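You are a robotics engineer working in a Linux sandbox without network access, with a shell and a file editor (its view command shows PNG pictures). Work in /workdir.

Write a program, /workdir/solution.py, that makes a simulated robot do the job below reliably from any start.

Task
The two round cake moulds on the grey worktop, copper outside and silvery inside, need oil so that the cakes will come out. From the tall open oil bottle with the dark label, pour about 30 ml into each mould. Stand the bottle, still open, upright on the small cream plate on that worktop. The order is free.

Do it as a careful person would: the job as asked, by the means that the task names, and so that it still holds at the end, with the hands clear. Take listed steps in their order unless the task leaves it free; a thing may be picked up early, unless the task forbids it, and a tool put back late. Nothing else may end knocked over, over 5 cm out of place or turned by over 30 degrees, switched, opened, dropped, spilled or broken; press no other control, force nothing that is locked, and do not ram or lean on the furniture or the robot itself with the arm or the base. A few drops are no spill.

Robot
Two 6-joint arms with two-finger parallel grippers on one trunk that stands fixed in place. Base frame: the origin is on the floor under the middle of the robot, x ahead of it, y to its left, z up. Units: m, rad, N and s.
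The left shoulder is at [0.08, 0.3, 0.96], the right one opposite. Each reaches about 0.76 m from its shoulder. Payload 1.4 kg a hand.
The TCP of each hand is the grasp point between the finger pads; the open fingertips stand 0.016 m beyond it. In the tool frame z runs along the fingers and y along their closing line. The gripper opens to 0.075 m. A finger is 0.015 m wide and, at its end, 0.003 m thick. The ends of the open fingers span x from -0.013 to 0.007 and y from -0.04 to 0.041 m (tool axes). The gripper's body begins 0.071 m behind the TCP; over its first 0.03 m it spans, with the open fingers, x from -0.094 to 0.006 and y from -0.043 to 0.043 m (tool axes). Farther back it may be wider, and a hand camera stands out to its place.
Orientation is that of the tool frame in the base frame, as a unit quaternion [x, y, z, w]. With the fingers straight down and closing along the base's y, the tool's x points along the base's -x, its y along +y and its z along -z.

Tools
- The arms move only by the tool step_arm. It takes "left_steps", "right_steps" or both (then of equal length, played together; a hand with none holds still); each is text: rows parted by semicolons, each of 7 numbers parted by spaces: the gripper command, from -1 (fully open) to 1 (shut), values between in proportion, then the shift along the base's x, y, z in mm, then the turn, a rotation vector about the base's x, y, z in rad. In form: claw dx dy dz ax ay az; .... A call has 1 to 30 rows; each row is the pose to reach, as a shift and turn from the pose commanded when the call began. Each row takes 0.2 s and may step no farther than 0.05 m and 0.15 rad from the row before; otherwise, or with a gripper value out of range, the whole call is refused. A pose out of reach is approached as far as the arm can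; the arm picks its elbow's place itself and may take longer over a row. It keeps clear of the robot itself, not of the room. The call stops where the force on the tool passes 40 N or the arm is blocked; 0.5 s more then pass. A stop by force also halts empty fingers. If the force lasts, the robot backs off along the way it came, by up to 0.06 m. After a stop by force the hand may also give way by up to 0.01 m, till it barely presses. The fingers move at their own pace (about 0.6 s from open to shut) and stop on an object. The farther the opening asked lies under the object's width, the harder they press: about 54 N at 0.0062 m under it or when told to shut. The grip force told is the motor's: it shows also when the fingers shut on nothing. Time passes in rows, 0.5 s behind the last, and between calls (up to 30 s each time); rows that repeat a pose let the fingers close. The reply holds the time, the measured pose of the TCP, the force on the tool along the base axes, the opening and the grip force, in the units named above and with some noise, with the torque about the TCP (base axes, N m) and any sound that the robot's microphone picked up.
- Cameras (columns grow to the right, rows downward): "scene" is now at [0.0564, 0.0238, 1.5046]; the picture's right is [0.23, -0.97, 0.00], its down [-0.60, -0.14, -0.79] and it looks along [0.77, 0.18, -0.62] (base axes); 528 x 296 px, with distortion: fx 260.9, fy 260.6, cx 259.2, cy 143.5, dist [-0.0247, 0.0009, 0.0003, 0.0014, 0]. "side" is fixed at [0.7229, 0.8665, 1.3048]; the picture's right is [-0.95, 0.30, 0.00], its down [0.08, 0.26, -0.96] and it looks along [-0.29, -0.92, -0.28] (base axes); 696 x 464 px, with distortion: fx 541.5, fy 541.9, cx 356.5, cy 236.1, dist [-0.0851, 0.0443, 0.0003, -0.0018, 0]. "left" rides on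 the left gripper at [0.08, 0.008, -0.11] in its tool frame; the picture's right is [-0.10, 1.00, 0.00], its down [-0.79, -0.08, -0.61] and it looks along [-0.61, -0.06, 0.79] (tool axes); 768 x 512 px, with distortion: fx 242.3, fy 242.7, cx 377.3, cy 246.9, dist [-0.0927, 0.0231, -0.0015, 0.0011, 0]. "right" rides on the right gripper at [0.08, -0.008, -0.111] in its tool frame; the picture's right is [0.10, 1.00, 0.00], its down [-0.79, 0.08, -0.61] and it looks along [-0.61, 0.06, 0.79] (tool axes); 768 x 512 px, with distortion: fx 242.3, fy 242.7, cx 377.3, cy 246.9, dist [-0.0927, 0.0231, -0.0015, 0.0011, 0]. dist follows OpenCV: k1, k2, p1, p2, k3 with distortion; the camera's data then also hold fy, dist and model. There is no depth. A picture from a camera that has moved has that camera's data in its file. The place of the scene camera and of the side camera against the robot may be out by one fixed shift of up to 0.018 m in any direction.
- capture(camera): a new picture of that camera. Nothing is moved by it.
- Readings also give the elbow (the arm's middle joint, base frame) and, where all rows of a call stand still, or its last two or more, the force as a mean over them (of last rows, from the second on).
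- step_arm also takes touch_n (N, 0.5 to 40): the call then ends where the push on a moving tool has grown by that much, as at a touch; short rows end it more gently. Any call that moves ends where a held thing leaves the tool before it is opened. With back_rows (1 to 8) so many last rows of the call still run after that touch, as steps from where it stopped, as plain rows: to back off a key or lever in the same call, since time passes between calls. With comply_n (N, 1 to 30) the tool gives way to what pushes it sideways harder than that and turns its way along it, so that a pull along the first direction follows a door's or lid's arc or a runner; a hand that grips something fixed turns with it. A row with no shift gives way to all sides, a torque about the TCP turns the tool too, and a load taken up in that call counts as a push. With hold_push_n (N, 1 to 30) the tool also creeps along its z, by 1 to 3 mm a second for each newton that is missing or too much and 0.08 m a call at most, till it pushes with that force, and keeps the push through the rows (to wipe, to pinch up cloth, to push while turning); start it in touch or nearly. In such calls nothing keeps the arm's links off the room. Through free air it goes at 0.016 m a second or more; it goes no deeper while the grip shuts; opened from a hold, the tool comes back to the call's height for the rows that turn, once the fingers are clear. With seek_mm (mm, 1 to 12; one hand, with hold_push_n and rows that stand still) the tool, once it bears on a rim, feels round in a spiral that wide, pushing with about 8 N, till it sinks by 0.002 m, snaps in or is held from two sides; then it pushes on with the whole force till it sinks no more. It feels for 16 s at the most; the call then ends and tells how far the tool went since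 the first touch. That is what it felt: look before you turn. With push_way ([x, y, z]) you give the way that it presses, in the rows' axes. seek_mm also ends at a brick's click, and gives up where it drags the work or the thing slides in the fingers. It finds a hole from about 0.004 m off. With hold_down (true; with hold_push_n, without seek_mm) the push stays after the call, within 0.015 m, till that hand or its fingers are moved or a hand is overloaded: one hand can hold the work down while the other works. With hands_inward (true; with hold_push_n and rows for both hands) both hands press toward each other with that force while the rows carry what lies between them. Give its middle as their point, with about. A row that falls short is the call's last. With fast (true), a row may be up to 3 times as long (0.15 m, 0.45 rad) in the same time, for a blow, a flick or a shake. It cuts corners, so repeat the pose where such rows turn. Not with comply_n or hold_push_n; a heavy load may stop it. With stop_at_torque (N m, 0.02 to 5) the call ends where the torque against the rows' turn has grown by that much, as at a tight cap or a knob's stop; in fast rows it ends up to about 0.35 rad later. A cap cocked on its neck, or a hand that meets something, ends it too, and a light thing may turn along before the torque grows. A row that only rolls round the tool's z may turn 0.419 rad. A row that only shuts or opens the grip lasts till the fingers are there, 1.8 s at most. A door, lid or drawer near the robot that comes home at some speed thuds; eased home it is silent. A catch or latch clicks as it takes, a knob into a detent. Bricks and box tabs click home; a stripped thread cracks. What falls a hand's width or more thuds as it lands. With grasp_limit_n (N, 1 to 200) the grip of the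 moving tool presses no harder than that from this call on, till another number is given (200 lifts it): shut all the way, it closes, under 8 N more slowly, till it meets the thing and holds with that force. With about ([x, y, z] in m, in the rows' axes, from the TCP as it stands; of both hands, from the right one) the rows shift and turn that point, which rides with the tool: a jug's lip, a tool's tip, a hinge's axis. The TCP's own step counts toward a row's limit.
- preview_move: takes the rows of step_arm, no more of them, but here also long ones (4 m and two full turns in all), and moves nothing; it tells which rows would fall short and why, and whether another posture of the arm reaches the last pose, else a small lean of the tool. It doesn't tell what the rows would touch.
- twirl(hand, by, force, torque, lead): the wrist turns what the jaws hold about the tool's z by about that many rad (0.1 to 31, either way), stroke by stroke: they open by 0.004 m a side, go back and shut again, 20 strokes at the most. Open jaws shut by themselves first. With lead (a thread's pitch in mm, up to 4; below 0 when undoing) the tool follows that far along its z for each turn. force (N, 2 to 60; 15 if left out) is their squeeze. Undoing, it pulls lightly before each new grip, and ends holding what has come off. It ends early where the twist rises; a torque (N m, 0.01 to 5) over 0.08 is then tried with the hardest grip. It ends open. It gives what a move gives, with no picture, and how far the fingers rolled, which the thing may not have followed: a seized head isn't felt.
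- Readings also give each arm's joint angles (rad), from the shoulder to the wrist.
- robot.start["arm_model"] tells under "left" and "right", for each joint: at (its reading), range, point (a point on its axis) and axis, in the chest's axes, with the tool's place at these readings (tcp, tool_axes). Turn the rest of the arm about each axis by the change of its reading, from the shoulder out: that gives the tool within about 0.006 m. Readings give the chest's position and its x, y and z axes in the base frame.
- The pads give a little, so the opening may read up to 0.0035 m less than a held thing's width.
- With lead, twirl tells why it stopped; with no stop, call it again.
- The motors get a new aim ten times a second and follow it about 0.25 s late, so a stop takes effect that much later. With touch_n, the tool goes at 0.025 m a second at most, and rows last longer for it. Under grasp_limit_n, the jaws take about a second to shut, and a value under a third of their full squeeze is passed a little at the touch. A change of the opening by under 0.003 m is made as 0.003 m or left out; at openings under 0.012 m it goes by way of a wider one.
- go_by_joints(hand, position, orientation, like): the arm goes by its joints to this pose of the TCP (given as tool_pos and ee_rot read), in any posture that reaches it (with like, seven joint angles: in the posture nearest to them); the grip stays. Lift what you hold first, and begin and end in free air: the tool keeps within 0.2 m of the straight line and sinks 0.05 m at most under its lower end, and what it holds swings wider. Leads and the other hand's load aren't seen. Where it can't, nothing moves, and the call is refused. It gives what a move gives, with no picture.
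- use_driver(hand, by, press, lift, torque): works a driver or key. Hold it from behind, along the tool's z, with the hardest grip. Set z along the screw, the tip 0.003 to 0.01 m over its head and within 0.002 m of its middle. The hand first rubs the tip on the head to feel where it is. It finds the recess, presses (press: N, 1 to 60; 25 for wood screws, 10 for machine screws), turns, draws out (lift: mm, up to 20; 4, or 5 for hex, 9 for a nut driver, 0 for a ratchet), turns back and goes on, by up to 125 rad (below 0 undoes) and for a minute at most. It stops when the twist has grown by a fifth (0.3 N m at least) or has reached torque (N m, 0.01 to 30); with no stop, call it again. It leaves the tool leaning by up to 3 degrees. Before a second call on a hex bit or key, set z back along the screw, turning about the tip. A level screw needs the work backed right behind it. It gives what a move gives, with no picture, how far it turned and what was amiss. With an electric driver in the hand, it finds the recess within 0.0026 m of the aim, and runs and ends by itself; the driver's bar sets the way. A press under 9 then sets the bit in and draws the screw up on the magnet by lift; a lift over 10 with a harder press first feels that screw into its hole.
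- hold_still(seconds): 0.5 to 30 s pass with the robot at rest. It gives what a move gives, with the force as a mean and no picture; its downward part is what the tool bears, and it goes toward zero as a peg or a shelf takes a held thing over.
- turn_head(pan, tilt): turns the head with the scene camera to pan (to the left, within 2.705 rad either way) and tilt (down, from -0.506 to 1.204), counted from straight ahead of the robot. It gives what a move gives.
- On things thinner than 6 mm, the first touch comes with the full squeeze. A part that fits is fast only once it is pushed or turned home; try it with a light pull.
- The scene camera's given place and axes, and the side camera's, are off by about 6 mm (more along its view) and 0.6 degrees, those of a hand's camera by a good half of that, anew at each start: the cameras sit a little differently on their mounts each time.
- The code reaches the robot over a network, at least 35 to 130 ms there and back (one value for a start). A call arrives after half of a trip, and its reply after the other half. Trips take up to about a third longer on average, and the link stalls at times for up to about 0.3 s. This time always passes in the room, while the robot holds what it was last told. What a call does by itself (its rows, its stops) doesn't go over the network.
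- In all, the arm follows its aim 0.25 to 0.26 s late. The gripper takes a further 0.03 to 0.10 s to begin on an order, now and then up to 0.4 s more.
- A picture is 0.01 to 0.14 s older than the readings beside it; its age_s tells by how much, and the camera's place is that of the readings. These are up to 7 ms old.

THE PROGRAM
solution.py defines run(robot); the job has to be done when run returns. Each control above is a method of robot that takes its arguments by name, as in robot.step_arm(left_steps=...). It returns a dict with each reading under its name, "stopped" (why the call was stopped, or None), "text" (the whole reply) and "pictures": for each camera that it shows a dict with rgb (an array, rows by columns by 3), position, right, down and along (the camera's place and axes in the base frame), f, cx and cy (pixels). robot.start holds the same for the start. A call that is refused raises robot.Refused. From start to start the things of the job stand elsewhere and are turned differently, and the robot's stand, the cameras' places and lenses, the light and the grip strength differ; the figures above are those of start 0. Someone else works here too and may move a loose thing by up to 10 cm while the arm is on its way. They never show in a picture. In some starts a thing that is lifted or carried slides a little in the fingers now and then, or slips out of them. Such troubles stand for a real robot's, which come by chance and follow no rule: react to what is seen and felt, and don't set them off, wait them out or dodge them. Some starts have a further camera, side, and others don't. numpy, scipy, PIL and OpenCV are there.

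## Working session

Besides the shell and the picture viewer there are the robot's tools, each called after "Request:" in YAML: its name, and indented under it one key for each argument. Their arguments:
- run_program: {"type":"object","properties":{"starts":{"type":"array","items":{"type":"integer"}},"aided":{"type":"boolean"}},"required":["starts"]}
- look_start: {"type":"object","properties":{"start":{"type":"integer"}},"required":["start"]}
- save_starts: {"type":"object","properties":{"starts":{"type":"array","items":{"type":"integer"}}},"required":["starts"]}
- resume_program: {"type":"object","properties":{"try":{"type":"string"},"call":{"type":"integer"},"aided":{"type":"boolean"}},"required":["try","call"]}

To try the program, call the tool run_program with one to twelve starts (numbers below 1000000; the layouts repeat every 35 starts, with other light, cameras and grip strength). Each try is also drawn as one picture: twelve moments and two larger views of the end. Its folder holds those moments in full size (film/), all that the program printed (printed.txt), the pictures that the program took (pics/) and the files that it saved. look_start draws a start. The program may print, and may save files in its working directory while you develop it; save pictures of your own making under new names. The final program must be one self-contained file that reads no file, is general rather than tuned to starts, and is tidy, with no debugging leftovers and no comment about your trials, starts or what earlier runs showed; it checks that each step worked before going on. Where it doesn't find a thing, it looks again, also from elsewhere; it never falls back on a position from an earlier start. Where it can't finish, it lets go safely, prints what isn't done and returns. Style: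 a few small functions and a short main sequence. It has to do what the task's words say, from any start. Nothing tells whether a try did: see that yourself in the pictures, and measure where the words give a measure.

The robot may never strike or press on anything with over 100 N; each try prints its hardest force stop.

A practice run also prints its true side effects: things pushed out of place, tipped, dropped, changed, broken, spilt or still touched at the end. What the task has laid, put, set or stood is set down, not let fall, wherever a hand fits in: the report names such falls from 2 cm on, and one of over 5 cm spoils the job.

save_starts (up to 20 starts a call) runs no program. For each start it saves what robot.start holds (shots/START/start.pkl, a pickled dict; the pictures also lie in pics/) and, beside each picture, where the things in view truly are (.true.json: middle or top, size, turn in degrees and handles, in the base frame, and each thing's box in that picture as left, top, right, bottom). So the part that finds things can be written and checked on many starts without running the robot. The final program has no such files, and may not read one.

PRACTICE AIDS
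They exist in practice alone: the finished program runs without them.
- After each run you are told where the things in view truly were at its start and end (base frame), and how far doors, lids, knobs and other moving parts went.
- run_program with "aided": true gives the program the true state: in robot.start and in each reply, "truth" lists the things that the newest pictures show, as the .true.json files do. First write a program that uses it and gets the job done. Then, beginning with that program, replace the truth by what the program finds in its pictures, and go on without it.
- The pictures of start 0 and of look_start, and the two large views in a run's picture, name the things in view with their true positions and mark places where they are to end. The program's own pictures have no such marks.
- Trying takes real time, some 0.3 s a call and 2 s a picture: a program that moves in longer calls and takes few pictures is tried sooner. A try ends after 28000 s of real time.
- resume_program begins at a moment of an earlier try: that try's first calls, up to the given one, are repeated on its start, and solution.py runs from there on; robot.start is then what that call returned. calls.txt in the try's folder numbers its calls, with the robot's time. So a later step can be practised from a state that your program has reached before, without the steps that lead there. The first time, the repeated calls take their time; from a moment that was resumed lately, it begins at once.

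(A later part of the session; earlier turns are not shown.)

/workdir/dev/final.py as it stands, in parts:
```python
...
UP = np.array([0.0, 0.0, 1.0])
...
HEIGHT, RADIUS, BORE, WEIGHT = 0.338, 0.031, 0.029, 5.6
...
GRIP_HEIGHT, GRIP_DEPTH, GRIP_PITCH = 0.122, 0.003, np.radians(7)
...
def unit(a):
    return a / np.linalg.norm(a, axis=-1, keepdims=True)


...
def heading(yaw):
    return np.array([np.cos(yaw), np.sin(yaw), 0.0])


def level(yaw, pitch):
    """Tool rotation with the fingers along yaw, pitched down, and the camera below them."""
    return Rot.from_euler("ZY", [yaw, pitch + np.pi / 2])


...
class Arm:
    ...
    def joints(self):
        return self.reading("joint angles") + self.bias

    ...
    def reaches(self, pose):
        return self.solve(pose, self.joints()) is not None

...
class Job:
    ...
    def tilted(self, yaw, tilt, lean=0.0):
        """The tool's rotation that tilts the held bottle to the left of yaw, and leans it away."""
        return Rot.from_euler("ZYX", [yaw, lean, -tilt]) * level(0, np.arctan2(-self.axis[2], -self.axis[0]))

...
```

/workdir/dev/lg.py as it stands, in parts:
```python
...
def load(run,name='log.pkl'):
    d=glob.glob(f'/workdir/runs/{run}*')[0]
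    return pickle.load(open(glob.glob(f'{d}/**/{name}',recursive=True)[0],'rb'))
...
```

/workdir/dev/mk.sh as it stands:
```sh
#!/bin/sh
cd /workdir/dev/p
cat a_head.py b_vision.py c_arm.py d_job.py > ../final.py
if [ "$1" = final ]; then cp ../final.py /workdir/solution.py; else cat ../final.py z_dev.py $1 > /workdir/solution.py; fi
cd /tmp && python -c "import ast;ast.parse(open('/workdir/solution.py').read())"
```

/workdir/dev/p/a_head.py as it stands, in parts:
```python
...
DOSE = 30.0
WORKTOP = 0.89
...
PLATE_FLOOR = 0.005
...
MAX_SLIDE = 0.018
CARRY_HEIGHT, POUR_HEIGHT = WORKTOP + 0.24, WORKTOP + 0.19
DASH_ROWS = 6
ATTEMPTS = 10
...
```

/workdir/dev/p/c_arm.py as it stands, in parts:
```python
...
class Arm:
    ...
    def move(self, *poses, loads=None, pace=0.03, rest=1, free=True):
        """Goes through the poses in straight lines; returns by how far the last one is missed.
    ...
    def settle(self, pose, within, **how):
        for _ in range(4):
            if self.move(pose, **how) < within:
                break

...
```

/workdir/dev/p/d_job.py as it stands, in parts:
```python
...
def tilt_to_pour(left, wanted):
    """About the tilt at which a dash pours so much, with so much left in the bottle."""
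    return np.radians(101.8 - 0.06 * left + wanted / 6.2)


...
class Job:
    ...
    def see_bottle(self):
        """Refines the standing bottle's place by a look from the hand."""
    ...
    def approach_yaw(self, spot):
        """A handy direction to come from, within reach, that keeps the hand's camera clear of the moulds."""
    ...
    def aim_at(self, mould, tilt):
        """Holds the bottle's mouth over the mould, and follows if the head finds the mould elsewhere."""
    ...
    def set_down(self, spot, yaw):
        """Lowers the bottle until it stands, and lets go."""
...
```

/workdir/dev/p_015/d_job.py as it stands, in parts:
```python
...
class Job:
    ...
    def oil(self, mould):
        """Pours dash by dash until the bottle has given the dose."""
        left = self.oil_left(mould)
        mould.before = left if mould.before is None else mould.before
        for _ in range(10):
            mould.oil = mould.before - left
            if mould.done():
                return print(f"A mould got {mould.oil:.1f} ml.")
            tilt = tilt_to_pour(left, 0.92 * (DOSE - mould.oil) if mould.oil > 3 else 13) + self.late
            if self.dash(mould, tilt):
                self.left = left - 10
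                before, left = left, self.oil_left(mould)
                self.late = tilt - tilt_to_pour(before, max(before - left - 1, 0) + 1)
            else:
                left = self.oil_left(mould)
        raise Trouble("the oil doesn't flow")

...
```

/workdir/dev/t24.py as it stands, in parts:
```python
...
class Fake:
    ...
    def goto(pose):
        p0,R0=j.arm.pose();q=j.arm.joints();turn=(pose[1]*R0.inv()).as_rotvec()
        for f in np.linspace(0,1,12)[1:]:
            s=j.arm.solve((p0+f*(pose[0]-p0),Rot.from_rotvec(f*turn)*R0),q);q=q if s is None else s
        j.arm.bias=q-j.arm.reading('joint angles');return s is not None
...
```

```bash
cd /workdir && cat dev/p/c_arm.py dev/p/z_dev.py
```

```text
# ---------------------------------------------------------------- the arm

class Arm:
    """An arm that is steered by its joints, so as to allow for their sag, friction and reading errors."""

    STIFFNESS = np.array([80, 88, 90, 94, 12, 10, 10.0])
    FRICTION = np.radians([[0.35, 0.7, 0, 0.7, 0.7, 0.7, 0.35], [0, 0.35, 0, 0.35, 0.25, 0.1, 0]])
    LIFTING = np.array([1, -1, 0, -1, -1, 1, 1])

    def __init__(self, robot, hand):
        self.robot, self.hand, self.reply = robot, hand, robot.start
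        self.model = {key: np.array(value) for key, value in robot.start["arm_model"][hand].items()}
        self.chest = np.array(robot.start["chest position"])
        self.shoulder = self.chest + self.model["point"][0]
        self.grip = -1
        self.load = 0                 # the share of the bottle's weight that the hand bears
        self.bias = np.zeros(7)       # true joint angles less their readings
        self.trim = np.zeros((2, 7))  # learnt addition to the aims: without load, and for the load
        self.mount = None             # true place of the hand's camera less the given one
        self.aim = self.joints()

    def reading(self, name):
        return np.array(self.reply[f"{self.hand}_{name}"])

    def joints(self):
        return self.reading("joint angles") + self.bias

    def pose(self):
        return self.chain(self.joints())[:2]

    def chain(self, q):
        """The tool's position, rotation and Jacobian at these joint angles."""
        R, shift, axes, points = np.eye(3), self.chest, [], []
        turns = Rot.from_rotvec(self.model["axis"] * (q - self.model["at"])[:, None]).as_matrix()
        for axis, point, turn in zip(self.model["axis"], self.model["point"], turns):
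            axes.append(R @ axis)
            points.append(R @ point + shift)
            R, shift = R @ turn, shift + R @ (point - turn @ point)
        p = R @ self.model["tcp"] + shift
        return p, Rot.from_matrix(R @ self.model["tool_axes"].T), np.c_[np.cross(axes, p - points), axes].T

    def solve(self, pose, q):
        """Joint angles near q for a pose, or None where it is out of reach."""
        low, high = self.model["range"].T + np.outer([1, -1], [0.1, 0.1, 0, 0.1, 0.15, 0.1, 0.1])
        low[3] = 0.45
        for _ in range(30):
            p, R, J = self.chain(q)
            error = np.r_[pose[0] - p, (pose[1] * R.inv()).as_rotvec()]
            if np.abs(error).max() < 1e-4:
                return q
            step = J.T @ np.linalg.solve(J @ J.T + 1e-4 * np.eye(6), error)
            q = np.clip(q + step / max(1, np.abs(step).max() / 0.4), low, high)
        return None

    def reaches(self, pose):
        return self.solve(pose, self.joints()) is not None

    def within_reach(self, p, R):
        """The pose, drawn in toward the shoulder as far as it takes to reach it."""
        inward = unit((self.shoulder - p) * [1, 1, 0])
        pull = next((d for d in np.arange(0, 0.2, 0.005) if self.reaches((p + (d - 0.003) * inward, R))), 0)
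        return p + pull * inward, R

    def aim_for(self, q, load, way):
        """The aim that brings the loaded joints to q as they turn the given way."""
        sag = load * WEIGHT * self.chain(q)[2][2] / self.STIFFNESS
        return q - self.bias + sag + np.dot([1, load], self.trim + way * self.FRICTION)

    def send(self, aims):
        (p0, R0, _), rows = self.chain(self.aim), []
        for aim in aims:
            (pa, Ra, _), (pb, Rb, _) = self.chain(self.aim), self.chain(aim)
            parts = 1 + int(max(np.linalg.norm(pb - pa) / 0.044, (Rb * Ra.inv()).magnitude() / 0.14))
            for q in np.linspace(self.aim, aim, parts + 1)[1:]:
                p, R, _ = self.chain(q)
                rows.append(" ".join(f"{x:.5f}" for x in (self.grip, *(p - p0) * 1000, *(R * R0.inv()).as_rotvec())))
            self.aim = aim
        self.reply = self.robot.step_arm(**{f"{self.hand}_steps": ";".join(rows)})
        if self.reply["stopped"]:
            self.aim = self.reading("joint angles")
            raise Trouble(f"the {self.hand} arm was stopped: {self.reply['stopped']}")

    def move(self, *poses, loads=None, pace=0.03, rest=1, free=True):
        """Goes through the poses in straight lines; returns by how far the last one is missed.

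        At the end the aims are eased until the joints' friction bears part of the load: the arm
        then rests in the same way each time, and close enough to its aim not to count as blocked.
        """
        q, (p0, R0), load0, way, aims = self.joints(), self.pose(), self.load, -self.LIFTING, []
        for (p, R), load in zip(poses, loads or [load0] * len(poses)):
            turn = (R * R0.inv()).as_rotvec()
            rows = 1 + int(max(np.linalg.norm(p - p0) / pace, np.linalg.norm(turn) / 0.115, 4 * abs(load - load0)))
            for f in np.linspace(0, 1, min(rows, 20 // len(poses)) + 1)[1:]:
                step = self.solve((p0 + f * (p - p0), Rot.from_rotvec(f * turn) * R0), q)
                if step is not None:
                    q, way = step, np.where(np.abs(step - q) > 1e-3, np.sign(step - q), way)
                    aims.append(self.aim_for(q, load0 + f * (load - load0), way))
            if step is None:
                raise Trouble(f"a pose is out of the {self.hand} arm's reach")
            p0, R0, load0 = p, R, load
        self.load = load0
        self.send(aims + aims[-1:] * 2 + [self.aim_for(q, self.load, -self.LIFTING)] * rest)
        miss = np.linalg.norm(self.pose()[0] - p0)
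        if free and miss > 0.045:
            self.aim = self.aim if self.load else self.reading("joint angles")
            raise Trouble(f"the {self.hand} hand didn't get where it was sent")
        if free:
            self.trim[self.load] += 0.7 * (q - self.joints())
        return miss

    def settle(self, pose, within, **how):
        for _ in range(4):
            if self.move(pose, **how) < within:
                break

    def roll(self, angles):
        """Turns the last joint alone, to these angles from where it is, a row for each."""
        self.send(self.aim + np.outer(angles, np.eye(7)[6]))

    def set_grip(self, grip):
        self.grip = grip
        self.send([self.aim] * 6)

    def look(self, keep=True):
        """A view from the hand, set right by the room's edges; keep takes that for the wrist's bias."""
        view = View(self.robot.capture(camera=self.hand)["pictures"][self.hand])
        view.into(self.reading("tool_pos"), Rot.from_quat(self.reading("ee_rot")))
        span = 8 if self.mount is None else 3
        if self.mount is None:
            self.mount = mount_error(view)
        view.at = view.at + self.mount
        p, R, J = self.chain(self.joints())
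        view.out_of(p, R)
        turn, wrist = squaring_turn(view, span, from_hand=True), J[3:, 4:]
        view.into(p, R)
        bias = np.r_[np.zeros(4), np.linalg.solve(wrist.T @ wrist + 0.003 * np.eye(3), wrist.T @ turn)]
        view.tool = self.chain(self.joints() + bias)[0], Rot.from_rotvec(turn) * R
        view.out_of(*view.tool)
        self.bias = self.bias + keep * bias
        return view


class Head:
    """Finds things with the scene camera."""

    AIMS = ((0.0, 0.72), (0.2, 0.8), (-0.2, 0.65))
    # For each kind: its score, and the least that counts on the whole worktop and near a former place.
    KINDS = {"bottle": (bottle_score, 0.28, 0.28), "mould": (mould_score, 0.6, 0.45), "plate": (plate_score, 0.55, 0.4)}

    def __init__(self, robot):
        self.robot, self.aim, self.turn, self.shift = robot, None, None, np.zeros(3)

    def look(self, aim):
        if aim != self.aim:
            self.robot.turn_head(pan=aim[0], tilt=aim[1])
        view = View(self.robot.capture(camera="scene")["pictures"]["scene"])
        if aim != self.aim:
            self.aim, self.turn = aim, Rot.from_rotvec(squaring_turn(view, 4, from_hand=False))
        view.at, view.axes = view.at + self.shift, self.turn * view.axes
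        return view

    def find(self, kind, near=None, count=1):
        """The places of so many things of a kind: on the whole worktop, or near a former place."""
        score, least = self.KINDS[kind][0], self.KINDS[kind][1 if near is None else 2]
        area = ((0.67, 0.0, WORKTOP), (0.2, 0.52)) if near is None else (near, (0.11, 0.11))
        for aim in self.AIMS:
            places, scores = zip(*search(self.look(aim), score, *area, count))
            if min(scores) > least:
                return sorted(places, key=lambda place: place[1])
        raise Trouble(f"the {kind} wasn't found")




# ================= dev hooks
import pickle, functools
np.set_printoptions(precision=1, suppress=True, linewidth=200)
LOG = []; OUT = open('trace.txt', 'w'); NOW = {'t': 0, 'truth': {}}
def T(*a): print('%6.1f' % NOW['t'], *a, file=OUT, flush=True)
class Spy:
    def __init__(s, robot): s.robot = robot; s.start = robot.start; s.Refused = robot.Refused; s.n = 0
    def __getattr__(s, name):
        def call(**kw):
            r = getattr(s.robot, name)(**kw); s.n += 1
            NOW['t'] = r.get('time_s', NOW['t']); NOW['n'] = s.n
            for t in r.get('truth') or []:
                if t['name'] in ('oil bottle', 'dessert plate', 'copper cake mould'): NOW['truth'].setdefault(t['name'], []).append(t)
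            if name == 'capture':
                NOW['pic'] = len([l for l in LOG if l['kind'] == 'pic'])
                LOG.append(dict(kind='pic', cam=kw['camera'], tag='c%d t%.0f' % (s.n, NOW['t']), pic=r['pictures'][kw['camera']], truth=r.get('truth')))
                NOW['last'] = r.get('truth') or []
            else: LOG.append(dict(kind=name, kw=kw, r={k: v for k, v in r.items() if k not in ('text', 'truth')}))
            return r
        return call
def tru(name): return [t for t in NOW.get('last', []) if name in t['name']]
def terr(p, name): return min([(p - t['centre'])[:2] * 1e3 for t in tru(name)] or [np.full(2, np.nan)], key=np.linalg.norm)
def hook(owner, name, after=None, before=None):
    f = owner[name] if isinstance(owner, dict) else getattr(owner, name)
    @functools.wraps(f)
    def g(*a, **k):
        if before: before(*a, **k)
        r = f(*a, **k)
        if after: after(r, *a, **k)
        return r
    if isinstance(owner, dict): owner[name] = g
    else: setattr(owner, name, g)
def _sent(r, s, aims):
    p, R, _ = s.chain(s.aim); p1, R1, _ = s.chain(s.reading('joint angles'))
    NOW['lag'] = 'lag %2.0f %4.1f' % (np.linalg.norm(p - p1) * 1e3, np.degrees((R * R1.inv()).magnitude()))
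    LOG[-1].update(aim=s.aim.copy(), load=s.load, bias=s.bias.copy(), trim=s.trim.copy())
def _moved(r, s, *poses, **k):
    p, R = s.pose(); q = s.solve(poses[-1], s.joints()); q = s.joints() if q is None else q
    T('c%d' % NOW['n'], 'move', s.hand[0], s.load, '%.3f %.3f %.3f' % tuple(poses[-1][0]), 'err', (p - poses[-1][0]) * 1e3, np.degrees((R * poses[-1][1].inv()).as_rotvec()), 'dq', np.degrees(s.joints() - q)[[0, 1, 3, 4, 5, 6]], NOW['lag'], 'op %.1f' % (s.reading('opening') * 1e3))
def _looked(v, s, keep=True):
    LOG[-1].update(at=v.at.copy(), axes=v.axes.as_quat(), tool=(v.tool[0], v.tool[1].as_quat()))
    b = tru('oil bottle')
    T('c%d' % NOW['n'], 'look pic', NOW['pic'], 'bias', np.degrees(s.bias[4:]), '' if keep else np.degrees((v.tool[1] * s.pose()[1].inv()).as_rotvec()), *[(t['centre'], t['tilt'], t['foot_top_z']) for t in b])
def _held(r, s, view): T('   hold grip %.1f z %.1f y %.1f pitch %.1f roll %.1f' % (-s.foot @ s.axis * 1e3, (s.foot - s.axis * (s.foot @ s.axis))[2] * 1e3, (s.foot - s.axis * (s.foot @ s.axis))[1] * 1e3, np.degrees(np.arctan2(-s.axis[2], -s.axis[0])), np.degrees(s.axis[1])))
def _pre_hold(s, view): [l for l in LOG if l['kind'] == 'pic'][-1].update(foot=s.foot.copy(), axis=s.axis.copy(), facing=s.facing)
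def peaks(e, x, gap): k = e.argmax(); return x[k], e[k], e[np.abs(x - x[k]) > gap].max()
hook(Arm, 'send', _sent); hook(Arm, 'move', _moved); hook(Arm, 'look', _looked); hook(Job, 'check_hold', _held, _pre_hold)
hook(globals(), 'mount_error', lambda r, v: T('mount', r * 1e3))
hook(globals(), 'search', lambda r, v, f, c, h, n=1: T('   search pic', NOW['pic'], f.__name__, *['%.3f %.3f e%s %.2f' % (*p[:2], terr(p, f.__name__.split('_')[0].replace('bottle', 'oil bottle')), s) for p, s in r]))
hook(globals(), 'fit_standing', lambda r, v, g, d, sd: len(d) < 30 and T('   standing e', terr(r[1], 'oil bottle'), 'z %.4f phi %.0f sc %.2f' % (r[1][2], np.degrees(r[2]), r[0])))
hook(Cylinder, 'label_edge', lambda r, s, f, z: T('   label %.4f %.2f/%.2f' % peaks(r, z, 0.003)))
hook(Cylinder, 'oil_edge', lambda r, s, up, z: T('   oil %.1f %.2f/%.2f' % peaks(r, z * np.pi * BORE ** 2 * 1e6, 10)))
hook(Job, 'oil_left', lambda r, s, m: T('LEFT %.1f' % r))
hook(Job, 'dash', lambda r, s, m, t: T('c%d DASH aim %.2f late %.2f' % (NOW['n'], np.degrees(t), np.degrees(s.late)), NOW['lag']))
for _n in ('survey', 'pick_up', 'set_down', 'let_go', 'stand_on_plate', 'recover'): hook(Job, _n, before=lambda *a, _n=_n: T('==', _n))
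_init = Trouble.__init__
Trouble.__init__ = lambda s, m: (T('TROUBLE', m), _init(s, m))[1]
_run = run
def run(robot):
    try: (experiment if 'experiment' in globals() else _run)(Spy(robot))
    finally: pickle.dump(LOG, open('log.pkl', 'wb'))
```

```bash
cd /workdir && cat dev/p/d_job.py
```

```text
# ---------------------------------------------------------------- the job

def tilt_to_pour(left, wanted):
    """About the tilt at which a dash pours so much, with so much left in the bottle."""
    return np.radians(101.8 - 0.06 * left + wanted / 6.2)


class Mould:
    def __init__(self, place):
        self.place, self.oil, self.visits = place, 0.0, 0

    def done(self):
        return self.oil > DOSE - 2


class Job:
    def __init__(self, robot):
        self.robot, self.arm, self.head = robot, Arm(robot, "right"), Head(robot)
        self.moulds, self.plate, self.on_plate = [], None, False
        self.bottle = None            # where the bottle stands or last stood; None if it is lost
        self.sighted = None           # where the head has seen it
        self.facing = 0.0             # which way its label faces
        self.foot = self.axis = None  # the held bottle, in the tool frame
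        self.left = 135.0             # the oil in it, as last seen
        self.unmeasured = None        # the last dash, until it is booked: mould, tilt and the oil before
        self.late = 0.0               # how much more tilt than expected the oil needs

    # Finding things

    def park(self):
        self.arm.move((np.array([0.33, -0.4, 1.1]), level(0.4, 0.35)))

    def clear_view(self):
        """Takes both hands out of the head's way."""
        left = Arm(self.robot, "left")
        down = left.pose()[1]
        left.move((np.array([0.31, 0.33, 0.95]), down), (np.array([0.26, 0.46, 0.97]), down))
        self.arm.move((np.array([0.31, -0.36, 0.98]), self.arm.pose()[1]))
        self.park()
        self.arm.look()

    def survey(self):
        """Finds the things with the head, and sets its camera right by a look from the hand."""
        self.park()
        (bottle,), (plate,) = self.head.find("bottle"), self.head.find("plate")
        moulds = self.head.find("mould", count=2)
        self.arm.move((np.array([0.39, bottle[1] - 0.07, 1.11]), level(0.2, 0.8)))
        view, shifts = self.arm.look(), []
        for place, score in zip([plate, *moulds], (plate_score, mould_score, mould_score)):
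            (seen, fit), = search(view, score, place, (0.035, 0.035))
            if fit > 0.5:
                shifts.append(seen - place)
        shift = np.mean(shifts, 0) if shifts else 0
        self.head.shift = self.head.shift + shift
        self.bottle = self.sighted = bottle + shift
        self.plate, self.moulds = plate + shift, [Mould(place + shift) for place in moulds]

    def see_bottle(self):
        """Refines the standing bottle's place by a look from the hand."""
        view, guess = self.arm.look(), self.bottle
        _, foot, _ = fit_standing(view, guess, np.arange(-0.11, 0.07, 0.003), np.linspace(-0.018, 0.018, 5))
        score, foot, self.facing = fit_standing(view, foot, np.arange(-0.004, 0.004, 0.0007), [0])
        moved = apart(foot, guess) > 0.03
        self.bottle = foot if score > (0.45 if moved else 0.2) else None
        if moved or self.bottle is None:
            raise Trouble("the bottle isn't where it was")

    # Holding the bottle

    def approach_yaw(self, spot):
        """A handy direction to come from, within reach, that keeps the hand's camera clear of the moulds."""
        def cost(yaw):
            track = spot - np.outer(np.linspace(0.08, 0.32, 9), heading(yaw))
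            gap = min(np.linalg.norm(track - mould.place, axis=1).min() for mould in self.moulds)
            near = self.arm.reaches((spot + 0.025 * heading(yaw) + GRIP_HEIGHT * UP, level(yaw, GRIP_PITCH)))
            return abs(yaw - 0.6 * np.arctan2(away[1], away[0])) + 30 * max(0, 0.135 - gap) + 0.4 * (not near)

        away = spot - self.arm.shoulder
        return min(np.arange(-0.6, 1.0, 0.05), key=cost)

    def grasp(self):
        """Closes in on the bottle, looking again at each step, and shuts the fingers on it."""
        if self.bottle is None:
            self.park()
            self.bottle = self.sighted = self.head.find("bottle")[0]
        yaw = self.approach_yaw(self.bottle)

        def before(gap, lift=0.0):
            return self.bottle - gap * heading(yaw) + (GRIP_HEIGHT + lift) * UP, level(yaw, GRIP_PITCH)

        for gap, lift in ((0.21, 0.02), (0.13, 0.01), (0.06, 0.003)):
            self.arm.settle(before(gap, lift), 0.008)
            self.see_bottle()
        self.arm.settle(before(0.05), 0.0025)
        gap = next((gap for gap in np.arange(-GRIP_DEPTH, 0.006, 0.002) if self.arm.reaches(before(gap - 0.002))), 0.006)
        self.arm.settle(before(gap), 0.004, pace=0.012)
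        self.arm.set_grip(1)
        if not 0.055 < self.arm.reading("opening") < 0.066:
            self.bottle = None
            raise Trouble("the fingers didn't close on the bottle")

    def pick_up(self):
        """Lifts the bottle straight up and draws it back. Where it sits in the hand sets the head right."""
        self.grasp()
        p, R = self.arm.pose()
        self.foot, self.axis = R.inv().apply(self.bottle - p) * [1, 0, 1], unit(R.inv().apply(UP) * [1, 0, 1])
        self.on_plate = False
        rise = [self.arm.within_reach(np.r_[p[:2], z], R) for z in (p[2] + 0.03, p[2] + 0.075, CARRY_HEIGHT)]
        back = rise[-1][0] - 0.09 * R.apply([0, 0, 1]) * [1, 1, 0], R
        self.arm.move((p, R), *rise, back, loads=[1] * 5, pace=0.01)
        self.check_hold(self.arm.look())
        stood = p + R.apply(self.foot + 0.07 * self.axis)
        if apart(stood, self.sighted) < 0.025:
            self.head.shift = self.head.shift + (stood - self.sighted) * [1, 1, 0]
            self.sighted = stood

    def holding(self):
        return self.foot is not None and self.arm.reading("opening") > 0.05

    def check_hold(self, view):
        """Sees by its outline and the label's edge how the bottle sits in the fingers now."""
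        if not self.holding():
            raise Trouble("the bottle has slipped from the fingers")
        view.into(*view.tool)
        grip = -self.foot @ self.axis
        middle, self.axis = Cylinder(view, self.foot, self.axis).refitted(grip - 0.09, grip - 0.008)
        grips = np.arange(max(GRIP_HEIGHT - 0.007, grip - 0.012), GRIP_HEIGHT + 0.03, 0.00005)
        edge = Cylinder(view, middle, self.axis).label_edge(self.facing, LABEL_LOW - grips)
        grip = grips[edge.argmax()] if edge.max() > 0.22 else LABEL_HIGH + 0.01
        self.foot = middle - grip * self.axis
        if grip > GRIP_HEIGHT + MAX_SLIDE or not -0.025 < middle[2] < 0.009:
            raise Trouble("the bottle has slid in the fingers")
        return Cylinder(view, self.foot, self.axis)

    def tilt(self):
        return np.arccos(self.arm.pose()[1].apply(self.axis * [1, 0, 1])[2])

    def tilted(self, yaw, tilt, lean=0.0):
        """The tool's rotation that tilts the held bottle to the left of yaw, and leans it away."""
        return Rot.from_euler("ZYX", [yaw, lean, -tilt]) * level(0, np.arctan2(-self.axis[2], -self.axis[0]))

    def standing(self, spot, yaw):
        """The pose that has the held bottle upright with its foot at spot."""
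        return spot - self.tilted(yaw, 0).apply(self.foot), self.tilted(yaw, 0)

    # Pouring

    def over(self, mould, tilt):
        """The hand's place and yaw for pouring: over the mould's middle, or as near it as the arm gets."""
        inward = unit((self.arm.shoulder - mould.place) * [1, 1, 0])
        for short, yaw in product(np.arange(0, 0.056, 0.005), (-0.15, 0.0)):
            R = self.tilted(yaw, tilt)
            p = np.r_[(mould.place + short * inward - R.apply(self.foot + HEIGHT * self.axis))[:2], POUR_HEIGHT]
            if self.arm.reaches((p, R)):
                return p, yaw
        raise Trouble("a mould is out of reach")

    def read_level(self, mould, tilt):
        """One reading of the oil in the bottle, with the camera about as high as the level last seen."""
        below = -self.foot @ self.axis - 0.063 - self.left / ML_PER_M
        p, yaw = self.over(mould, np.pi / 2)
        R = self.tilted(yaw, tilt, np.clip(-below * np.cos(tilt) / 0.11 - 0.04, -0.3, 0))
        p = np.r_[p[:2] + 0.015 * unit((self.arm.shoulder - p)[:2]), CARRY_HEIGHT]
        self.arm.move(self.arm.within_reach(p, R), rest=4)
        view, levels = self.arm.look(keep=False), np.arange(0.01, 0.1, 0.0001)
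        edge = self.check_hold(view).oil_edge(view.tool[1].inv().apply(UP), levels)
        return levels[edge.argmax()] * ML_PER_M if edge.max() > 0.06 else None

    def oil_left(self, mould):
        """The oil in the bottle, by two readings at different tilts that agree."""
        readings = []
        for tilt in np.radians([48, 40, 55, 33, 44]):
            volume = self.read_level(mould, tilt)
            if volume is None or self.unmeasured and not -5 < self.unmeasured[2] - volume < 45:
                continue
            for other in readings:
                if abs(other - volume) < 3:
                    return (other + volume) / 2
            readings.append(volume)
            self.left = min(self.left, volume)
        raise Trouble("the oil's level can't be read")

    def measure(self, mould):
        """Reads the bottle, books what the last dash has poured and learns from that."""
        self.left = self.oil_left(mould)
        if self.unmeasured:
            (served, tilt, before), self.unmeasured = self.unmeasured, None
            served.oil += before - self.left
            self.late = tilt - tilt_to_pour(before, max(before - self.left, 0))

    def aim_at(self, mould, tilt):
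        """Holds the bottle's mouth over the mould, and follows if the head finds the mould elsewhere."""
        for _ in range(4):
            p, yaw = self.over(mould, tilt)
            self.arm.move((p, self.tilted(yaw, tilt)))
            self.check_hold(self.arm.look())
            p, yaw = self.over(mould, tilt)
            self.arm.settle((p, self.tilted(yaw, tilt)), 0.006)
            former, (mould.place,) = mould.place, self.head.find("mould", mould.place)
            if apart(mould.place, former) < 0.012:
                return
        raise Trouble("a mould's place stays unsure")

    def dash(self, mould, tilt):
        """Tips the bottle over the mould for a moment."""
        self.aim_at(mould, min(tilt - np.radians(7), tilt_to_pour(self.left, -25) + self.late))
        self.arm.roll([self.tilt() - tilt + np.radians(5)] * 3)
        self.unmeasured, self.left = (mould, tilt, self.left), self.left - 10
        self.arm.roll([self.tilt() - tilt] * DASH_ROWS + [np.radians(5)])

    def oil(self, mould):
        """Pours dash by dash until the mould has its dose."""
        mould.visits += 1
        for _ in range(8):
            self.measure(mould)
            if mould.done():
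                return
            wanted = min(0.92 * (DOSE - mould.oil), 17 if mould.oil > 3 else 13)
            self.dash(mould, tilt_to_pour(self.left, wanted) + self.late)
        raise Trouble("the oil doesn't flow")

    # Putting the bottle down

    def carry_to(self, spot, yaw):
        """Brings the bottle upright above spot, with its foot higher than the moulds."""
        p, R = self.arm.pose()
        goal = self.arm.within_reach(*self.standing(spot + (MOULD_HEIGHT + 0.035) * UP, yaw))
        self.arm.move(self.arm.within_reach(np.r_[p[:2], goal[0][2]], R), goal)

    def set_down(self, spot, yaw):
        """Lowers the bottle until it stands, and lets go."""
        self.arm.move(*(self.arm.within_reach(*self.standing(spot + z * UP, yaw)) for z in (0.1, 0.04)))
        self.arm.look()
        self.arm.settle(self.standing(spot + 0.025 * UP, yaw), 0.005)
        for z in np.arange(0.008, -0.09, -0.012):
            p, R = self.standing(spot + z * UP, yaw)
            self.arm.move((p, R), pace=0.012, free=False)
            if self.arm.pose()[0][2] > p[2] + 0.007:
                break
        p[2] = self.arm.pose()[0][2]
        self.arm.move((p, R), (p, R), loads=[0.5, 0], free=False)
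        self.arm.look()
        self.bottle = spot
        self.let_go()

    def let_go(self):
        """Opens the hand and draws it straight back."""
        self.arm.set_grip(-1)
        self.foot = self.axis = None
        p, R = self.arm.pose()
        back = -unit(R.apply([0, 0, 1]) * [1, 1, 0]) * np.clip(p[0] - 0.34, 0, 0.15)
        self.arm.move((p + 0.4 * back, R), (p + back + 0.015 * UP, R), loads=[0, 0], pace=0.015, free=False)

    def stand_on_plate(self):
        """Finds the plate anew, stands the bottle on it and sees that it stands in the middle."""
        yaw = self.approach_yaw(self.plate)
        self.carry_to(self.plate - 0.14 * heading(yaw + 0.9), yaw)
        (self.plate,) = self.head.find("plate", self.plate)
        self.set_down(self.plate + PLATE_FLOOR * UP, self.approach_yaw(self.plate))
        self.see_bottle()
        self.park()
        (self.plate,) = self.head.find("plate", self.plate)
        if apart(self.bottle, self.plate) > 0.03:
            raise Trouble("the bottle stands off the plate's middle")
        self.on_plate = True

    # The whole

    def recover(self):
        """Gets to where the bottle stands and the hand is empty, ready for a fresh grip."""
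        if self.holding():
            self.stand_on_plate()
        elif self.plate is not None:
            self.let_go()

    def put_back(self):
        if self.holding():
            yaw = self.approach_yaw(self.bottle)
            self.carry_to(self.bottle, yaw)
            self.set_down(self.bottle, yaw)

    def work(self):
        if self.arm.mount is None:
            self.clear_view()
        if not self.moulds:
            self.survey()
        if self.undone():
            self.pick_up()
            for mould in sorted(self.moulds, key=lambda mould: mould.visits):
                if not mould.done():
                    self.oil(mould)
            self.stand_on_plate()

    def undone(self):
        short = [f"a mould has only {mould.oil:.0f} ml" for mould in self.moulds if not mould.done()]
        return short + ["no oil is poured"] * (not self.moulds) + ["the bottle isn't on the plate"] * (not self.on_plate)


def succeeds(robot, *steps):
    try:
        for step in steps:
            step()
    except (Trouble, robot.Refused) as trouble:
        print(f"Trouble: {trouble}.")
        return False
    return True


def run(robot):
    job = Job(robot)
    if not any(succeeds(robot, job.recover, job.work) for _ in range(ATTEMPTS)):
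        for step in (job.recover, job.put_back, job.park):
            succeeds(robot, step)
    if job.undone():
        print("Not done: " + "; ".join(job.undone()) + ".")
    else:
        print("Done. The moulds got " + " and ".join(f"{mould.oil:.1f}" for mould in job.moulds) + " ml.")
```

```bash
cd /workdir && cat dev/t24.py; echo ------; cat dev/t25.py; echo -----; cat dev/lay.py; echo ----; cat dev/tg.sh; ls runs | tail -30
```

```text
import sys,pickle,time
sys.path.insert(0,'/workdir/dev')
from lay import layout
exec(open('/workdir/dev/final.py').read())
class Fake:
    def __init__(s,n): s.start=pickle.load(open(f'/workdir/shots/{n}/start.pkl','rb'))
for n in map(int,sys.argv[1:]):
    j=Job(Fake(n));lay=layout(n);g=lambda p:np.r_[p,.89];j.moulds=[Mould(g(m)) for m in lay['m']];b=g(lay['b'])
    def goto(pose):
        p0,R0=j.arm.pose();q=j.arm.joints();turn=(pose[1]*R0.inv()).as_rotvec()
        for f in np.linspace(0,1,12)[1:]:
            s=j.arm.solve((p0+f*(pose[0]-p0),Rot.from_rotvec(f*turn)*R0),q);q=q if s is None else s
        j.arm.bias=q-j.arm.reading('joint angles');return s is not None
    goto((np.array([0.31,-0.36,0.98]),j.arm.pose()[1]));goto((np.array([0.33,-0.4,1.1]),level(0.4,0.35)));goto((np.array([0.39,b[1]-0.07,1.11]),level(0.2,0.8)))
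    t=time.process_time();yaw=j.approach_yaw(b);t=time.process_time()-t;R=level(yaw,GRIP_PITCH)
    goto((b-0.21*heading(yaw)+GRIP_HEIGHT*UP,R))
    spare=max([d for d in np.arange(-0.05,0.2,0.005) if j.arm.reaches((b+d*heading(yaw)+GRIP_HEIGHT*UP,R))])
    p=b+GRIP_HEIGHT*UP+GRIP_DEPTH*heading(yaw);goto((p,R))
    pulls=[apart(j.arm.within_reach(np.r_[p[:2],z],R)[0],p) for z in (p[2]+.03,p[2]+.075,CARRY_HEIGHT)]
    j.foot,j.axis=R.inv().apply(b-p),R.inv().apply(UP);out=[]
    for m in j.moulds:
        p,y=j.over(m,np.radians(88));Rr=j.tilted(y,np.radians(88));goto((p,Rr));out.append('%.0f y%.2f'%(1e3*apart(p+Rr.apply(j.foot+HEIGHT*j.axis),m.place),y))
    print(n,'yaw %.2f spare %.0f'%(yaw,spare*1e3),'pull',*['%.0f'%(x*1e3) for x in pulls],'short',*out,'t%.1f'%t)
------
src=open('/workdir/dev/t24.py').read().split('    t=time')[0]
exec(src)
print(j.arm.model['range'].round(2).tolist(), j.arm.model['point'].round(3).tolist())
for el in (0.45,0.3,0.1):
    exec(open('/workdir/dev/final.py').read().replace('low[3] = 0.45','low[3] = %f'%el));j.arm.__class__=Arm
    for pitch in (7,3):
        out=[]
        for yaw in (0,0.15,0.3,0.45):
            R=level(yaw,np.radians(pitch));goto((b-0.15*heading(yaw)+GRIP_HEIGHT*UP,R))
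            out.append('%.0f'%(1e3*max([d for d in np.arange(-0.05,0.1,0.002) if j.arm.reaches((b+d*heading(yaw)+GRIP_HEIGHT*UP,R))])))
        print(el,pitch,out)
-----
import json,glob,numpy as np
def layout(s):
    T=[]
    for f in glob.glob(f'/workdir/shots/{s}/**/*.true.json',recursive=True):
        d=json.load(open(f));T+=d if isinstance(d,list) else d['things']
    g=lambda n:sorted({tuple(t['centre'][:2]) for t in T if t['name']==n},key=lambda p:p[1])
    dr=g('cutlery drawer');sh=np.array(dr[0])-[0.656,0.342] if dr else np.array(g('utensil drawer')[0])-[0.656,-0.061]
    return dict(b=np.array(g('oil bottle')[0]),m=np.array(g('copper cake mould')),p=np.array(g('dessert plate')[0]),sh=sh)
if __name__=='__main__':
    for s in range(35):
        l=layout(s);f=lambda a:' '.join('%6.3f'%x for x in np.ravel(a))
        print('%2d'%s,'sh',f(l['sh']),'b',f(l['b']-l['sh']),'m',f(l['m']-l['sh']),'p',f(l['p']-l['sh']))
----
#!/bin/sh
# compact trace
grep -v 'move [rl]' /workdir/runs/$1/trace.txt | cut -c1-130 | awk '/look pic/{L="p"$5;next} /label/{L=L" "$4;next} /hold grip/{L=L" g"$4" z"$6" p"$10; if(P)printf "%s; ",P; P=L;next} / oil [0-9]/{printf "%s oil %s %s; ",P,$3,$4;P="";next} /mould_score/{if(P)printf "%s; ",P;P="";sub(/.*mould_score [-0-9.]* [-0-9.]* /,"m ");printf "%s; ",$0;next} {if(P)printf "%s; ",P;P="";print}' | sed 's/  */ /g; s/_score//; s/search pic/s/; s/0\.\([0-9][0-9]\)\/0\./\1\//g'
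003_start0
004_start0
005_start0
006_start10
006_start14
006_start16
006_start25
006_start29
006_start8
007_start16
008_start16
009_start10
010_start29
011_start10
012_start10
013_start10
014_start10
014_start3
015_start10
015_start29
015_start3
016_start10
016_start29
016_start32
017_start11
017_start29
017_start32
```

```bash
cd /workdir && python dev/lay.py | head -36; sh dev/mk.sh; python dev/t24.py $(seq 0 34); python - <<'E'
import pickle,numpy as np
s=pickle.load(open('/workdir/shots/32/start.pkl','rb'))
m=s['arm_model']['right']
for k in m: print(k,np.round(m[k],3).tolist())
E
```

```text
 0 sh  0.000  0.000 b  0.660  0.017 m  0.570  0.150  0.590  0.330 p  0.563 -0.149
 1 sh  0.000 -0.200 b  0.630  0.010 m  0.548  0.146  0.590  0.330 p  0.570 -0.143
 2 sh  0.000 -0.200 b  0.590  0.011 m  0.570  0.150  0.590  0.330 p  0.566 -0.164
 3 sh  0.000  0.000 b  0.630  0.010 m  0.570  0.150  0.590  0.330 p  0.546 -0.164
 4 sh  0.000 -0.100 b  0.630  0.010 m  0.570  0.150  0.590  0.330 p  0.523 -0.151
 5 sh  0.100 -0.100 b  0.616  0.015 m  0.562  0.145  0.590  0.330 p  0.516 -0.171
 6 sh  0.000 -0.150 b  0.602  0.014 m  0.570  0.150  0.590  0.330 p  0.535 -0.173
 7 sh  0.100 -0.100 b  0.630  0.010 m  0.570  0.150  0.590  0.330 p  0.564 -0.163
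 8 sh  0.050 -0.150 b  0.708 -0.039 m  0.570  0.150  0.590  0.330 p  0.550 -0.123
 9 sh  0.050 -0.150 b  0.630  0.010 m  0.570  0.150  0.590  0.330 p  0.560 -0.130
10 sh  0.000 -0.050 b  0.577  0.018 m  0.570  0.150  0.595  0.334 p  0.561 -0.140
11 sh  0.100 -0.100 b  0.669  0.008 m  0.570  0.150  0.590  0.330 p  0.521 -0.102
12 sh  0.000 -0.050 b  0.630  0.010 m  0.605  0.141  0.590  0.330 p  0.559 -0.163
13 sh  0.100 -0.100 b  0.597  0.013 m  0.570  0.150  0.600  0.335 p  0.561 -0.170
14 sh  0.000  0.000 b  0.589 -0.005 m  0.570  0.150  0.590  0.330 p  0.552 -0.163
15 sh  0.050 -0.200 b  0.644  0.011 m  0.570  0.150  0.590  0.330 p  0.533 -0.168
16 sh  0.100 -0.200 b  0.607  0.003 m  0.528  0.157  0.602  0.334 p  0.555 -0.172
17 sh  0.000 -0.100 b  0.630  0.010 m  0.570  0.150  0.590  0.330 p  0.557 -0.165
18 sh  0.000 -0.150 b  0.655  0.013 m  0.570  0.150  0.590  0.330 p  0.589 -0.159
19 sh  0.000 -0.050 b  0.698 -0.034 m  0.549  0.146  0.596  0.339 p  0.526 -0.155
20 sh  0.100 -0.150 b  0.614  0.017 m  0.570  0.150  0.590  0.330 p  0.536 -0.157
21 sh  0.100 -0.150 b  0.585  0.014 m  0.570  0.150  0.590  0.330 p  0.566 -0.166
22 sh  0.000 -0.100 b  0.657  0.008 m  0.570  0.150  0.590  0.330 p  0.585 -0.144
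23 sh  0.050 -0.200 b  0.630  0.010 m  0.570  0.150  0.590  0.330 p  0.532 -0.161
24 sh  0.050 -0.150 b  0.630  0.010 m  0.570  0.150  0.590  0.330 p  0.564 -0.149
25 sh  0.000 -0.200 b  0.583 -0.008 m  0.570  0.150  0.590  0.330 p  0.545 -0.168
26 sh  0.000 -0.050 b  0.630  0.010 m  0.570  0.150  0.614  0.337 p  0.555 -0.168
27 sh  0.050 -0.100 b  0.569  0.014 m  0.570  0.150  0.590  0.330 p  0.547 -0.146
28 sh  0.000 -0.100 b  0.646  0.012 m  0.608  0.145  0.590  0.330 p  0.577 -0.170
29 sh  0.000 -0.150 b  0.710 -0.054 m  0.570  0.150  0.590  0.330 p  0.554 -0.175
30 sh  0.000 -0.150 b  0.630  0.010 m  0.570  0.150  0.590  0.330 p  0.532 -0.176
31 sh  0.000 -0.050 b  0.630  0.010 m  0.535  0.148  0.590  0.330 p  0.550 -0.168
32 sh  0.050  0.000 b  0.653  0.009 m  0.570  0.150  0.590  0.330 p  0.538 -0.173
33 sh  0.000 -0.150 b  0.663  0.014 m  0.570  0.150  0.590  0.330 p  0.571 -0.156
34 sh  0.000 -0.150 b  0.673  0.004 m  0.570  0.150  0.590  0.330 p  0.521 -0.107
0 yaw 0.30 spare 70 pull 0 0 0 short 0 y-0.15 15 y0.00 t0.4
1 yaw 0.10 spare 170 pull 0 0 0 short 0 y-0.15 0 y-0.15 t0.3
2 yaw 0.10 spare 195 pull 0 0 0 short 0 y-0.15 0 y-0.15 t0.2
3 yaw 0.30 spare 100 pull 0 0 0 short 0 y-0.15 15 y0.00 t0.3
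4 yaw 0.20 spare 140 pull 0 0 0 short 0 y-0.15 0 y-0.15 t0.2
5 yaw 0.20 spare 60 pull 0 0 0 short 0 y-0.15 15 y-0.15 t0.5
6 yaw 0.20 spare 180 pull 0 0 0 short 0 y-0.15 0 y-0.15 t0.2
7 yaw 0.20 spare 45 pull 0 0 5 short 0 y-0.15 15 y-0.15 t0.6
8 yaw 0.10 spare 40 pull 0 0 10 short 0 y-0.15 0 y-0.15 t0.5
9 yaw 0.15 spare 110 pull 0 0 0 short 0 y-0.15 0 y-0.15 t0.2
10 yaw 0.30 spare 165 pull 0 0 0 short 0 y-0.15 0 y-0.15 t0.2
11 yaw 0.15 spare 10 pull 5 25 45 short 0 y-0.15 15 y-0.15 t0.9
12 yaw 0.25 spare 120 pull 0 0 0 short 0 y-0.15 0 y-0.15 t0.2
13 yaw 0.20 spare 75 pull 0 0 0 short 0 y-0.15 25 y-0.15 t0.3
14 yaw 0.30 spare 140 pull 0 0 0 short 0 y-0.15 15 y0.00 t0.2
15 yaw 0.10 spare 105 pull 0 0 0 short 0 y-0.15 0 y-0.15 t0.3
16 yaw 0.10 spare 95 pull 0 0 0 short 0 y-0.15 0 y-0.15 t0.3
17 yaw 0.20 spare 140 pull 0 0 0 short 0 y-0.15 0 y-0.15 t0.2
18 yaw 0.15 spare 130 pull 0 0 0 short 0 y-0.15 0 y-0.15 t0.2
19 yaw 0.20 spare 75 pull 0 0 0 short 0 y-0.15 0 y-0.15 t0.3
20 yaw 0.15 spare 75 pull 0 0 0 short 0 y-0.15 0 y-0.15 t0.2
21 yaw 0.15 spare 100 pull 0 0 0 short 0 y-0.15 0 y-0.15 t0.2
22 yaw 0.20 spare 115 pull 0 0 0 short 0 y-0.15 0 y-0.15 t0.3
23 yaw 0.10 spare 120 pull 0 0 0 short 0 y-0.15 0 y-0.15 t0.2
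24 yaw 0.15 spare 110 pull 0 0 0 short 0 y-0.15 0 y-0.15 t0.2
25 yaw 0.10 spare 195 pull 0 0 0 short 0 y-0.15 0 y-0.15 t0.2
26 yaw 0.25 spare 120 pull 0 0 0 short 0 y-0.15 0 y0.00 t0.2
27 yaw 0.20 spare 150 pull 0 0 0 short 0 y-0.15 0 y-0.15 t0.2
28 yaw 0.20 spare 125 pull 0 0 0 short 0 y-0.15 0 y-0.15 t0.2
29 yaw 0.10 spare 90 pull 0 0 0 short 0 y-0.15 0 y-0.15 t0.3
30 yaw 0.15 spare 155 pull 0 0 0 short 0 y-0.15 0 y-0.15 t0.2
31 yaw 0.25 spare 120 pull 0 0 0 short 0 y-0.15 0 y-0.15 t0.2
32 yaw 0.25 spare 30 pull 0 0 20 short 0 y-0.15 50 y0.00 t0.6
33 yaw 0.15 spare 125 pull 0 0 0 short 0 y-0.15 0 y-0.15 t0.2
34 yaw 0.15 spare 115 pull 0 0 0 short 0 y-0.15 0 y-0.15 t0.2
at [0.006, 0.467, 0.0, 1.628, 1.043, 1.576, -0.004]
range [[-2.583, 3.019], [-1.536, 2.059], [0.0, 0.0], [0.035, 3.054], [-1.536, 1.536], [0.035, 3.107], [-2.059, 2.059]]
point [[0.06, -0.3, -0.041], [0.08, -0.3, 0.0], [0.08, -0.3, 0.0], [0.199, -0.299, 0.236], [0.441, -0.298, 0.165], [0.481, -0.298, 0.091], [0.442, -0.298, 0.056]]
axis [[0.0, 0.0, 1.0], [-0.006, 1.0, 0.0], [0.0, 0.0, 0.0], [-0.006, 1.0, 0.0], [-0.006, 1.0, 0.0], [-1.0, -0.006, -0.004], [0.004, -0.006, -1.0]]Traceback (most recent call last):
  File "<stdin>", line 4, in <module>
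    return _wrapfunc(a, 'round', decimals=decimals, out=out)
    return _wrapit(obj, method, *args, **kwds)
    result = getattr(arr, method)(*args, **kwds)
numpy._core._exceptions._UFuncOutputCastingError: Cannot cast ufunc 'multiply' output from dtype('float64') to dtype('bool') with casting rule 'same_kind'
```

```bash
cd /workdir && cat > dev/t26.py <<'E'
src=open('/workdir/dev/t24.py').read().split('    t=time')[0]
exec(src)
R=level(0,GRIP_PITCH);p=b+GRIP_HEIGHT*UP+GRIP_DEPTH*heading(0)
j.foot,j.axis=R.inv().apply(b-p),R.inv().apply(UP)
m=j.moulds[1];inward=unit((j.arm.shoulder-m.place)*[1,1,0])
goto((np.array([0.55,0.0,1.08]),j.tilted(0,0.8)));goto((np.array([0.55,0.05,1.08]),j.tilted(0,1.6)))
for el in (0.45,0.25):
  exec(open('/workdir/dev/final.py').read().replace('low[3] = 0.45','low[3] = %f'%el));j.arm.__class__=Arm
  for H in (1.08,1.05):
    for lean in (-0.3,-0.15,0,0.15,0.3):
        out=[]
        for yaw in (-0.3,-0.15,0,0.1,0.2,0.3):
            R=j.tilted(yaw,np.radians(90),lean)
            s=next((s for s in np.arange(0,0.12,0.002) if j.arm.reaches((np.r_[(m.place+s*inward-R.apply(j.foot+HEIGHT*j.axis))[:2],H],R))),np.nan)
            out.append('%3.0f'%(s*1e3))
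        print(el,H,lean,*out)
print(np.degrees(j.arm.joints()))
E
python dev/t26.py 32
```

```text
0.45 1.08 -0.3 nan nan  48  46  48  54
0.45 1.08 -0.15 nan  48  42  42  44  50
0.45 1.08 0  64  52  46  46  50  54
0.45 1.08 0.15 104  74  62  60  62  68
0.45 1.08 0.3 nan 104  88  84  84  88
0.45 1.05 -0.3 nan nan  46  44  46  52
0.45 1.05 -0.15 nan  46  38  38  40  46
0.45 1.05 0  58  46  40  40  42  48
0.45 1.05 0.15  92  64  54  52  54  60
0.45 1.05 0.3 nan  92  76  72  74  78
0.25 1.08 -0.3 nan nan  44  42  46  50
0.25 1.08 -0.15 nan  46  38  38  42  48
0.25 1.08 0  62  50  44  44  46  52
0.25 1.08 0.15 102  70  60  58  60  64
0.25 1.08 0.3 nan 100  84  80  82  86
0.25 1.05 -0.3 nan nan  42  42  44  48
0.25 1.05 -0.15 nan  42  36  34  38  44
0.25 1.05 0  56  42  38  36  40  46
0.25 1.05 0.15  90  60  50  48  50  56
0.25 1.05 0.3 nan  88  72  70  70  74
[ 51.40297532  46.55608611   0.          71.84662002 -28.78623126
 148.3869994  -91.97843947]
```

```bash
cd /workdir && cp -r dev/p dev/p_017 && python - <<'E'
import re
def sub(path, old, new):
    s=open(path).read(); assert s.count(old)==1,(path,old,s.count(old)); open(path,'w').write(s.replace(old,new))
A,B,C,D=['dev/p/'+n for n in ('a_head.py','b_vision.py','c_arm.py','d_job.py')]
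sub(A,"CARRY_HEIGHT, POUR_HEIGHT = WORKTOP + 0.24, WORKTOP + 0.19\n","CARRY_HEIGHT, POUR_HEIGHT, POUR_LEAN = WORKTOP + 0.24, WORKTOP + 0.175, -0.1\n")
sub(C,'"plate": (plate_score, 0.55, 0.4)','"plate": (plate_score, 0.55, 0.22)')
sub(D,"101.8 - 0.06 * left + wanted / 6.2","100.1 - 0.06 * left + 1.07 * np.sqrt(max(wanted, 0))")
sub(D,"""        for short, yaw in product(np.arange(0, 0.056, 0.005), (-0.15, 0.0)):
            R = self.tilted(yaw, tilt)
""","""        for short, yaw in product(np.arange(0, 0.058, 0.003), (-0.15, -0.05, 0.05)):
            R = self.tilted(yaw, tilt, POUR_LEAN)
""")
sub(D,"self.arm.move((p, self.tilted(yaw, tilt)))","self.arm.move((p, self.tilted(yaw, tilt, POUR_LEAN)))")
sub(D,"self.arm.settle((p, self.tilted(yaw, tilt)), 0.006)","self.arm.settle((p, self.tilted(yaw, tilt, POUR_LEAN)), 0.006)")
sub(D,"self.late = tilt - tilt_to_pour(before, max(before - self.left, 0))","self.late += 0.7 * (tilt - self.late - tilt_to_pour(before, before - self.left))")
sub(D,"self.aim_at(mould, min(tilt - np.radians(7), tilt_to_pour(self.left, -25) + self.late))","self.aim_at(mould, tilt - np.radians(7))")
sub(D,"wanted = min(0.92 * (DOSE - mould.oil), 17 if mould.oil > 3 else 13)","wanted = min(0.9 * (DOSE - mould.oil), 13)")
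sub(D,"for _ in range(8):\n            self.measure","for _ in range(10):\n            self.measure")
# look pose as a method
sub(D,'''    def grasp(self):''','''    def before(self, yaw, gap):
        """The pose that has the open hand so far in front of the standing bottle."""
        return self.bottle - gap * heading(yaw) + (GRIP_HEIGHT + max(0.11 * gap - 0.004, 0)) * UP, level(yaw, GRIP_PITCH)

    def grasp(self):''')
sub(D,'''
        def before(gap, lift=0.0):
            return self.bottle - gap * heading(yaw) + (GRIP_HEIGHT + lift) * UP, level(yaw, GRIP_PITCH)

        for gap, lift in ((0.21, 0.02), (0.13, 0.01), (0.06, 0.003)):
            self.arm.settle(before(gap, lift), 0.008)
            self.see_bottle()
        self.arm.settle(before(0.05), 0.0025)
        gap = next((gap for gap in np.arange(-GRIP_DEPTH, 0.006, 0.002) if self.arm.reaches(before(gap - 0.002))), 0.006)
        self.arm.settle(before(gap), 0.004, pace=0.012)
''','''        for gap in (0.21, 0.13, 0.06):
            self.arm.settle(self.before(yaw, gap), 0.008)
            self.see_bottle()
        self.arm.settle(self.before(yaw, 0.05), 0.0025)
        gaps = [gap for gap in np.arange(-GRIP_DEPTH, 0.006, 0.002) if self.arm.reaches(self.before(yaw, gap - 0.002))]
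        self.arm.settle(self.before(yaw, min(gaps, default=0.006)), 0.004, pace=0.012)
''')
sub(D,'''        self.set_down(self.plate + PLATE_FLOOR * UP, self.approach_yaw(self.plate))
        self.see_bottle()
''','''        yaw = self.approach_yaw(self.plate)
        self.set_down(self.plate + PLATE_FLOOR * UP, yaw)
        self.arm.settle(self.before(yaw, 0.16), 0.008)
        self.see_bottle()
''')
E
sed -i 's/j.tilted(y,np.radians(88))/j.tilted(y,np.radians(88),POUR_LEAN)/' dev/t24.py
sh dev/mk.sh; python dev/t24.py 0 5 11 13 26 32 1
```

```text
0 yaw 0.30 spare 70 pull 0 0 0 short 0 y-0.15 9 y0.05 t0.4
5 yaw 0.20 spare 60 pull 0 0 0 short 0 y-0.15 6 y-0.05 t0.3
11 yaw 0.15 spare 10 pull 5 25 45 short 0 y-0.15 6 y-0.05 t0.9
13 yaw 0.20 spare 75 pull 0 0 0 short 0 y-0.15 18 y-0.15 t0.4
26 yaw 0.25 spare 120 pull 0 0 0 short 0 y-0.15 0 y-0.15 t0.3
32 yaw 0.25 spare 30 pull 0 0 20 short 0 y-0.15 39 y0.05 t0.6
1 yaw 0.10 spare 170 pull 0 0 0 short 0 y-0.15 0 y-0.15 t0.2
```

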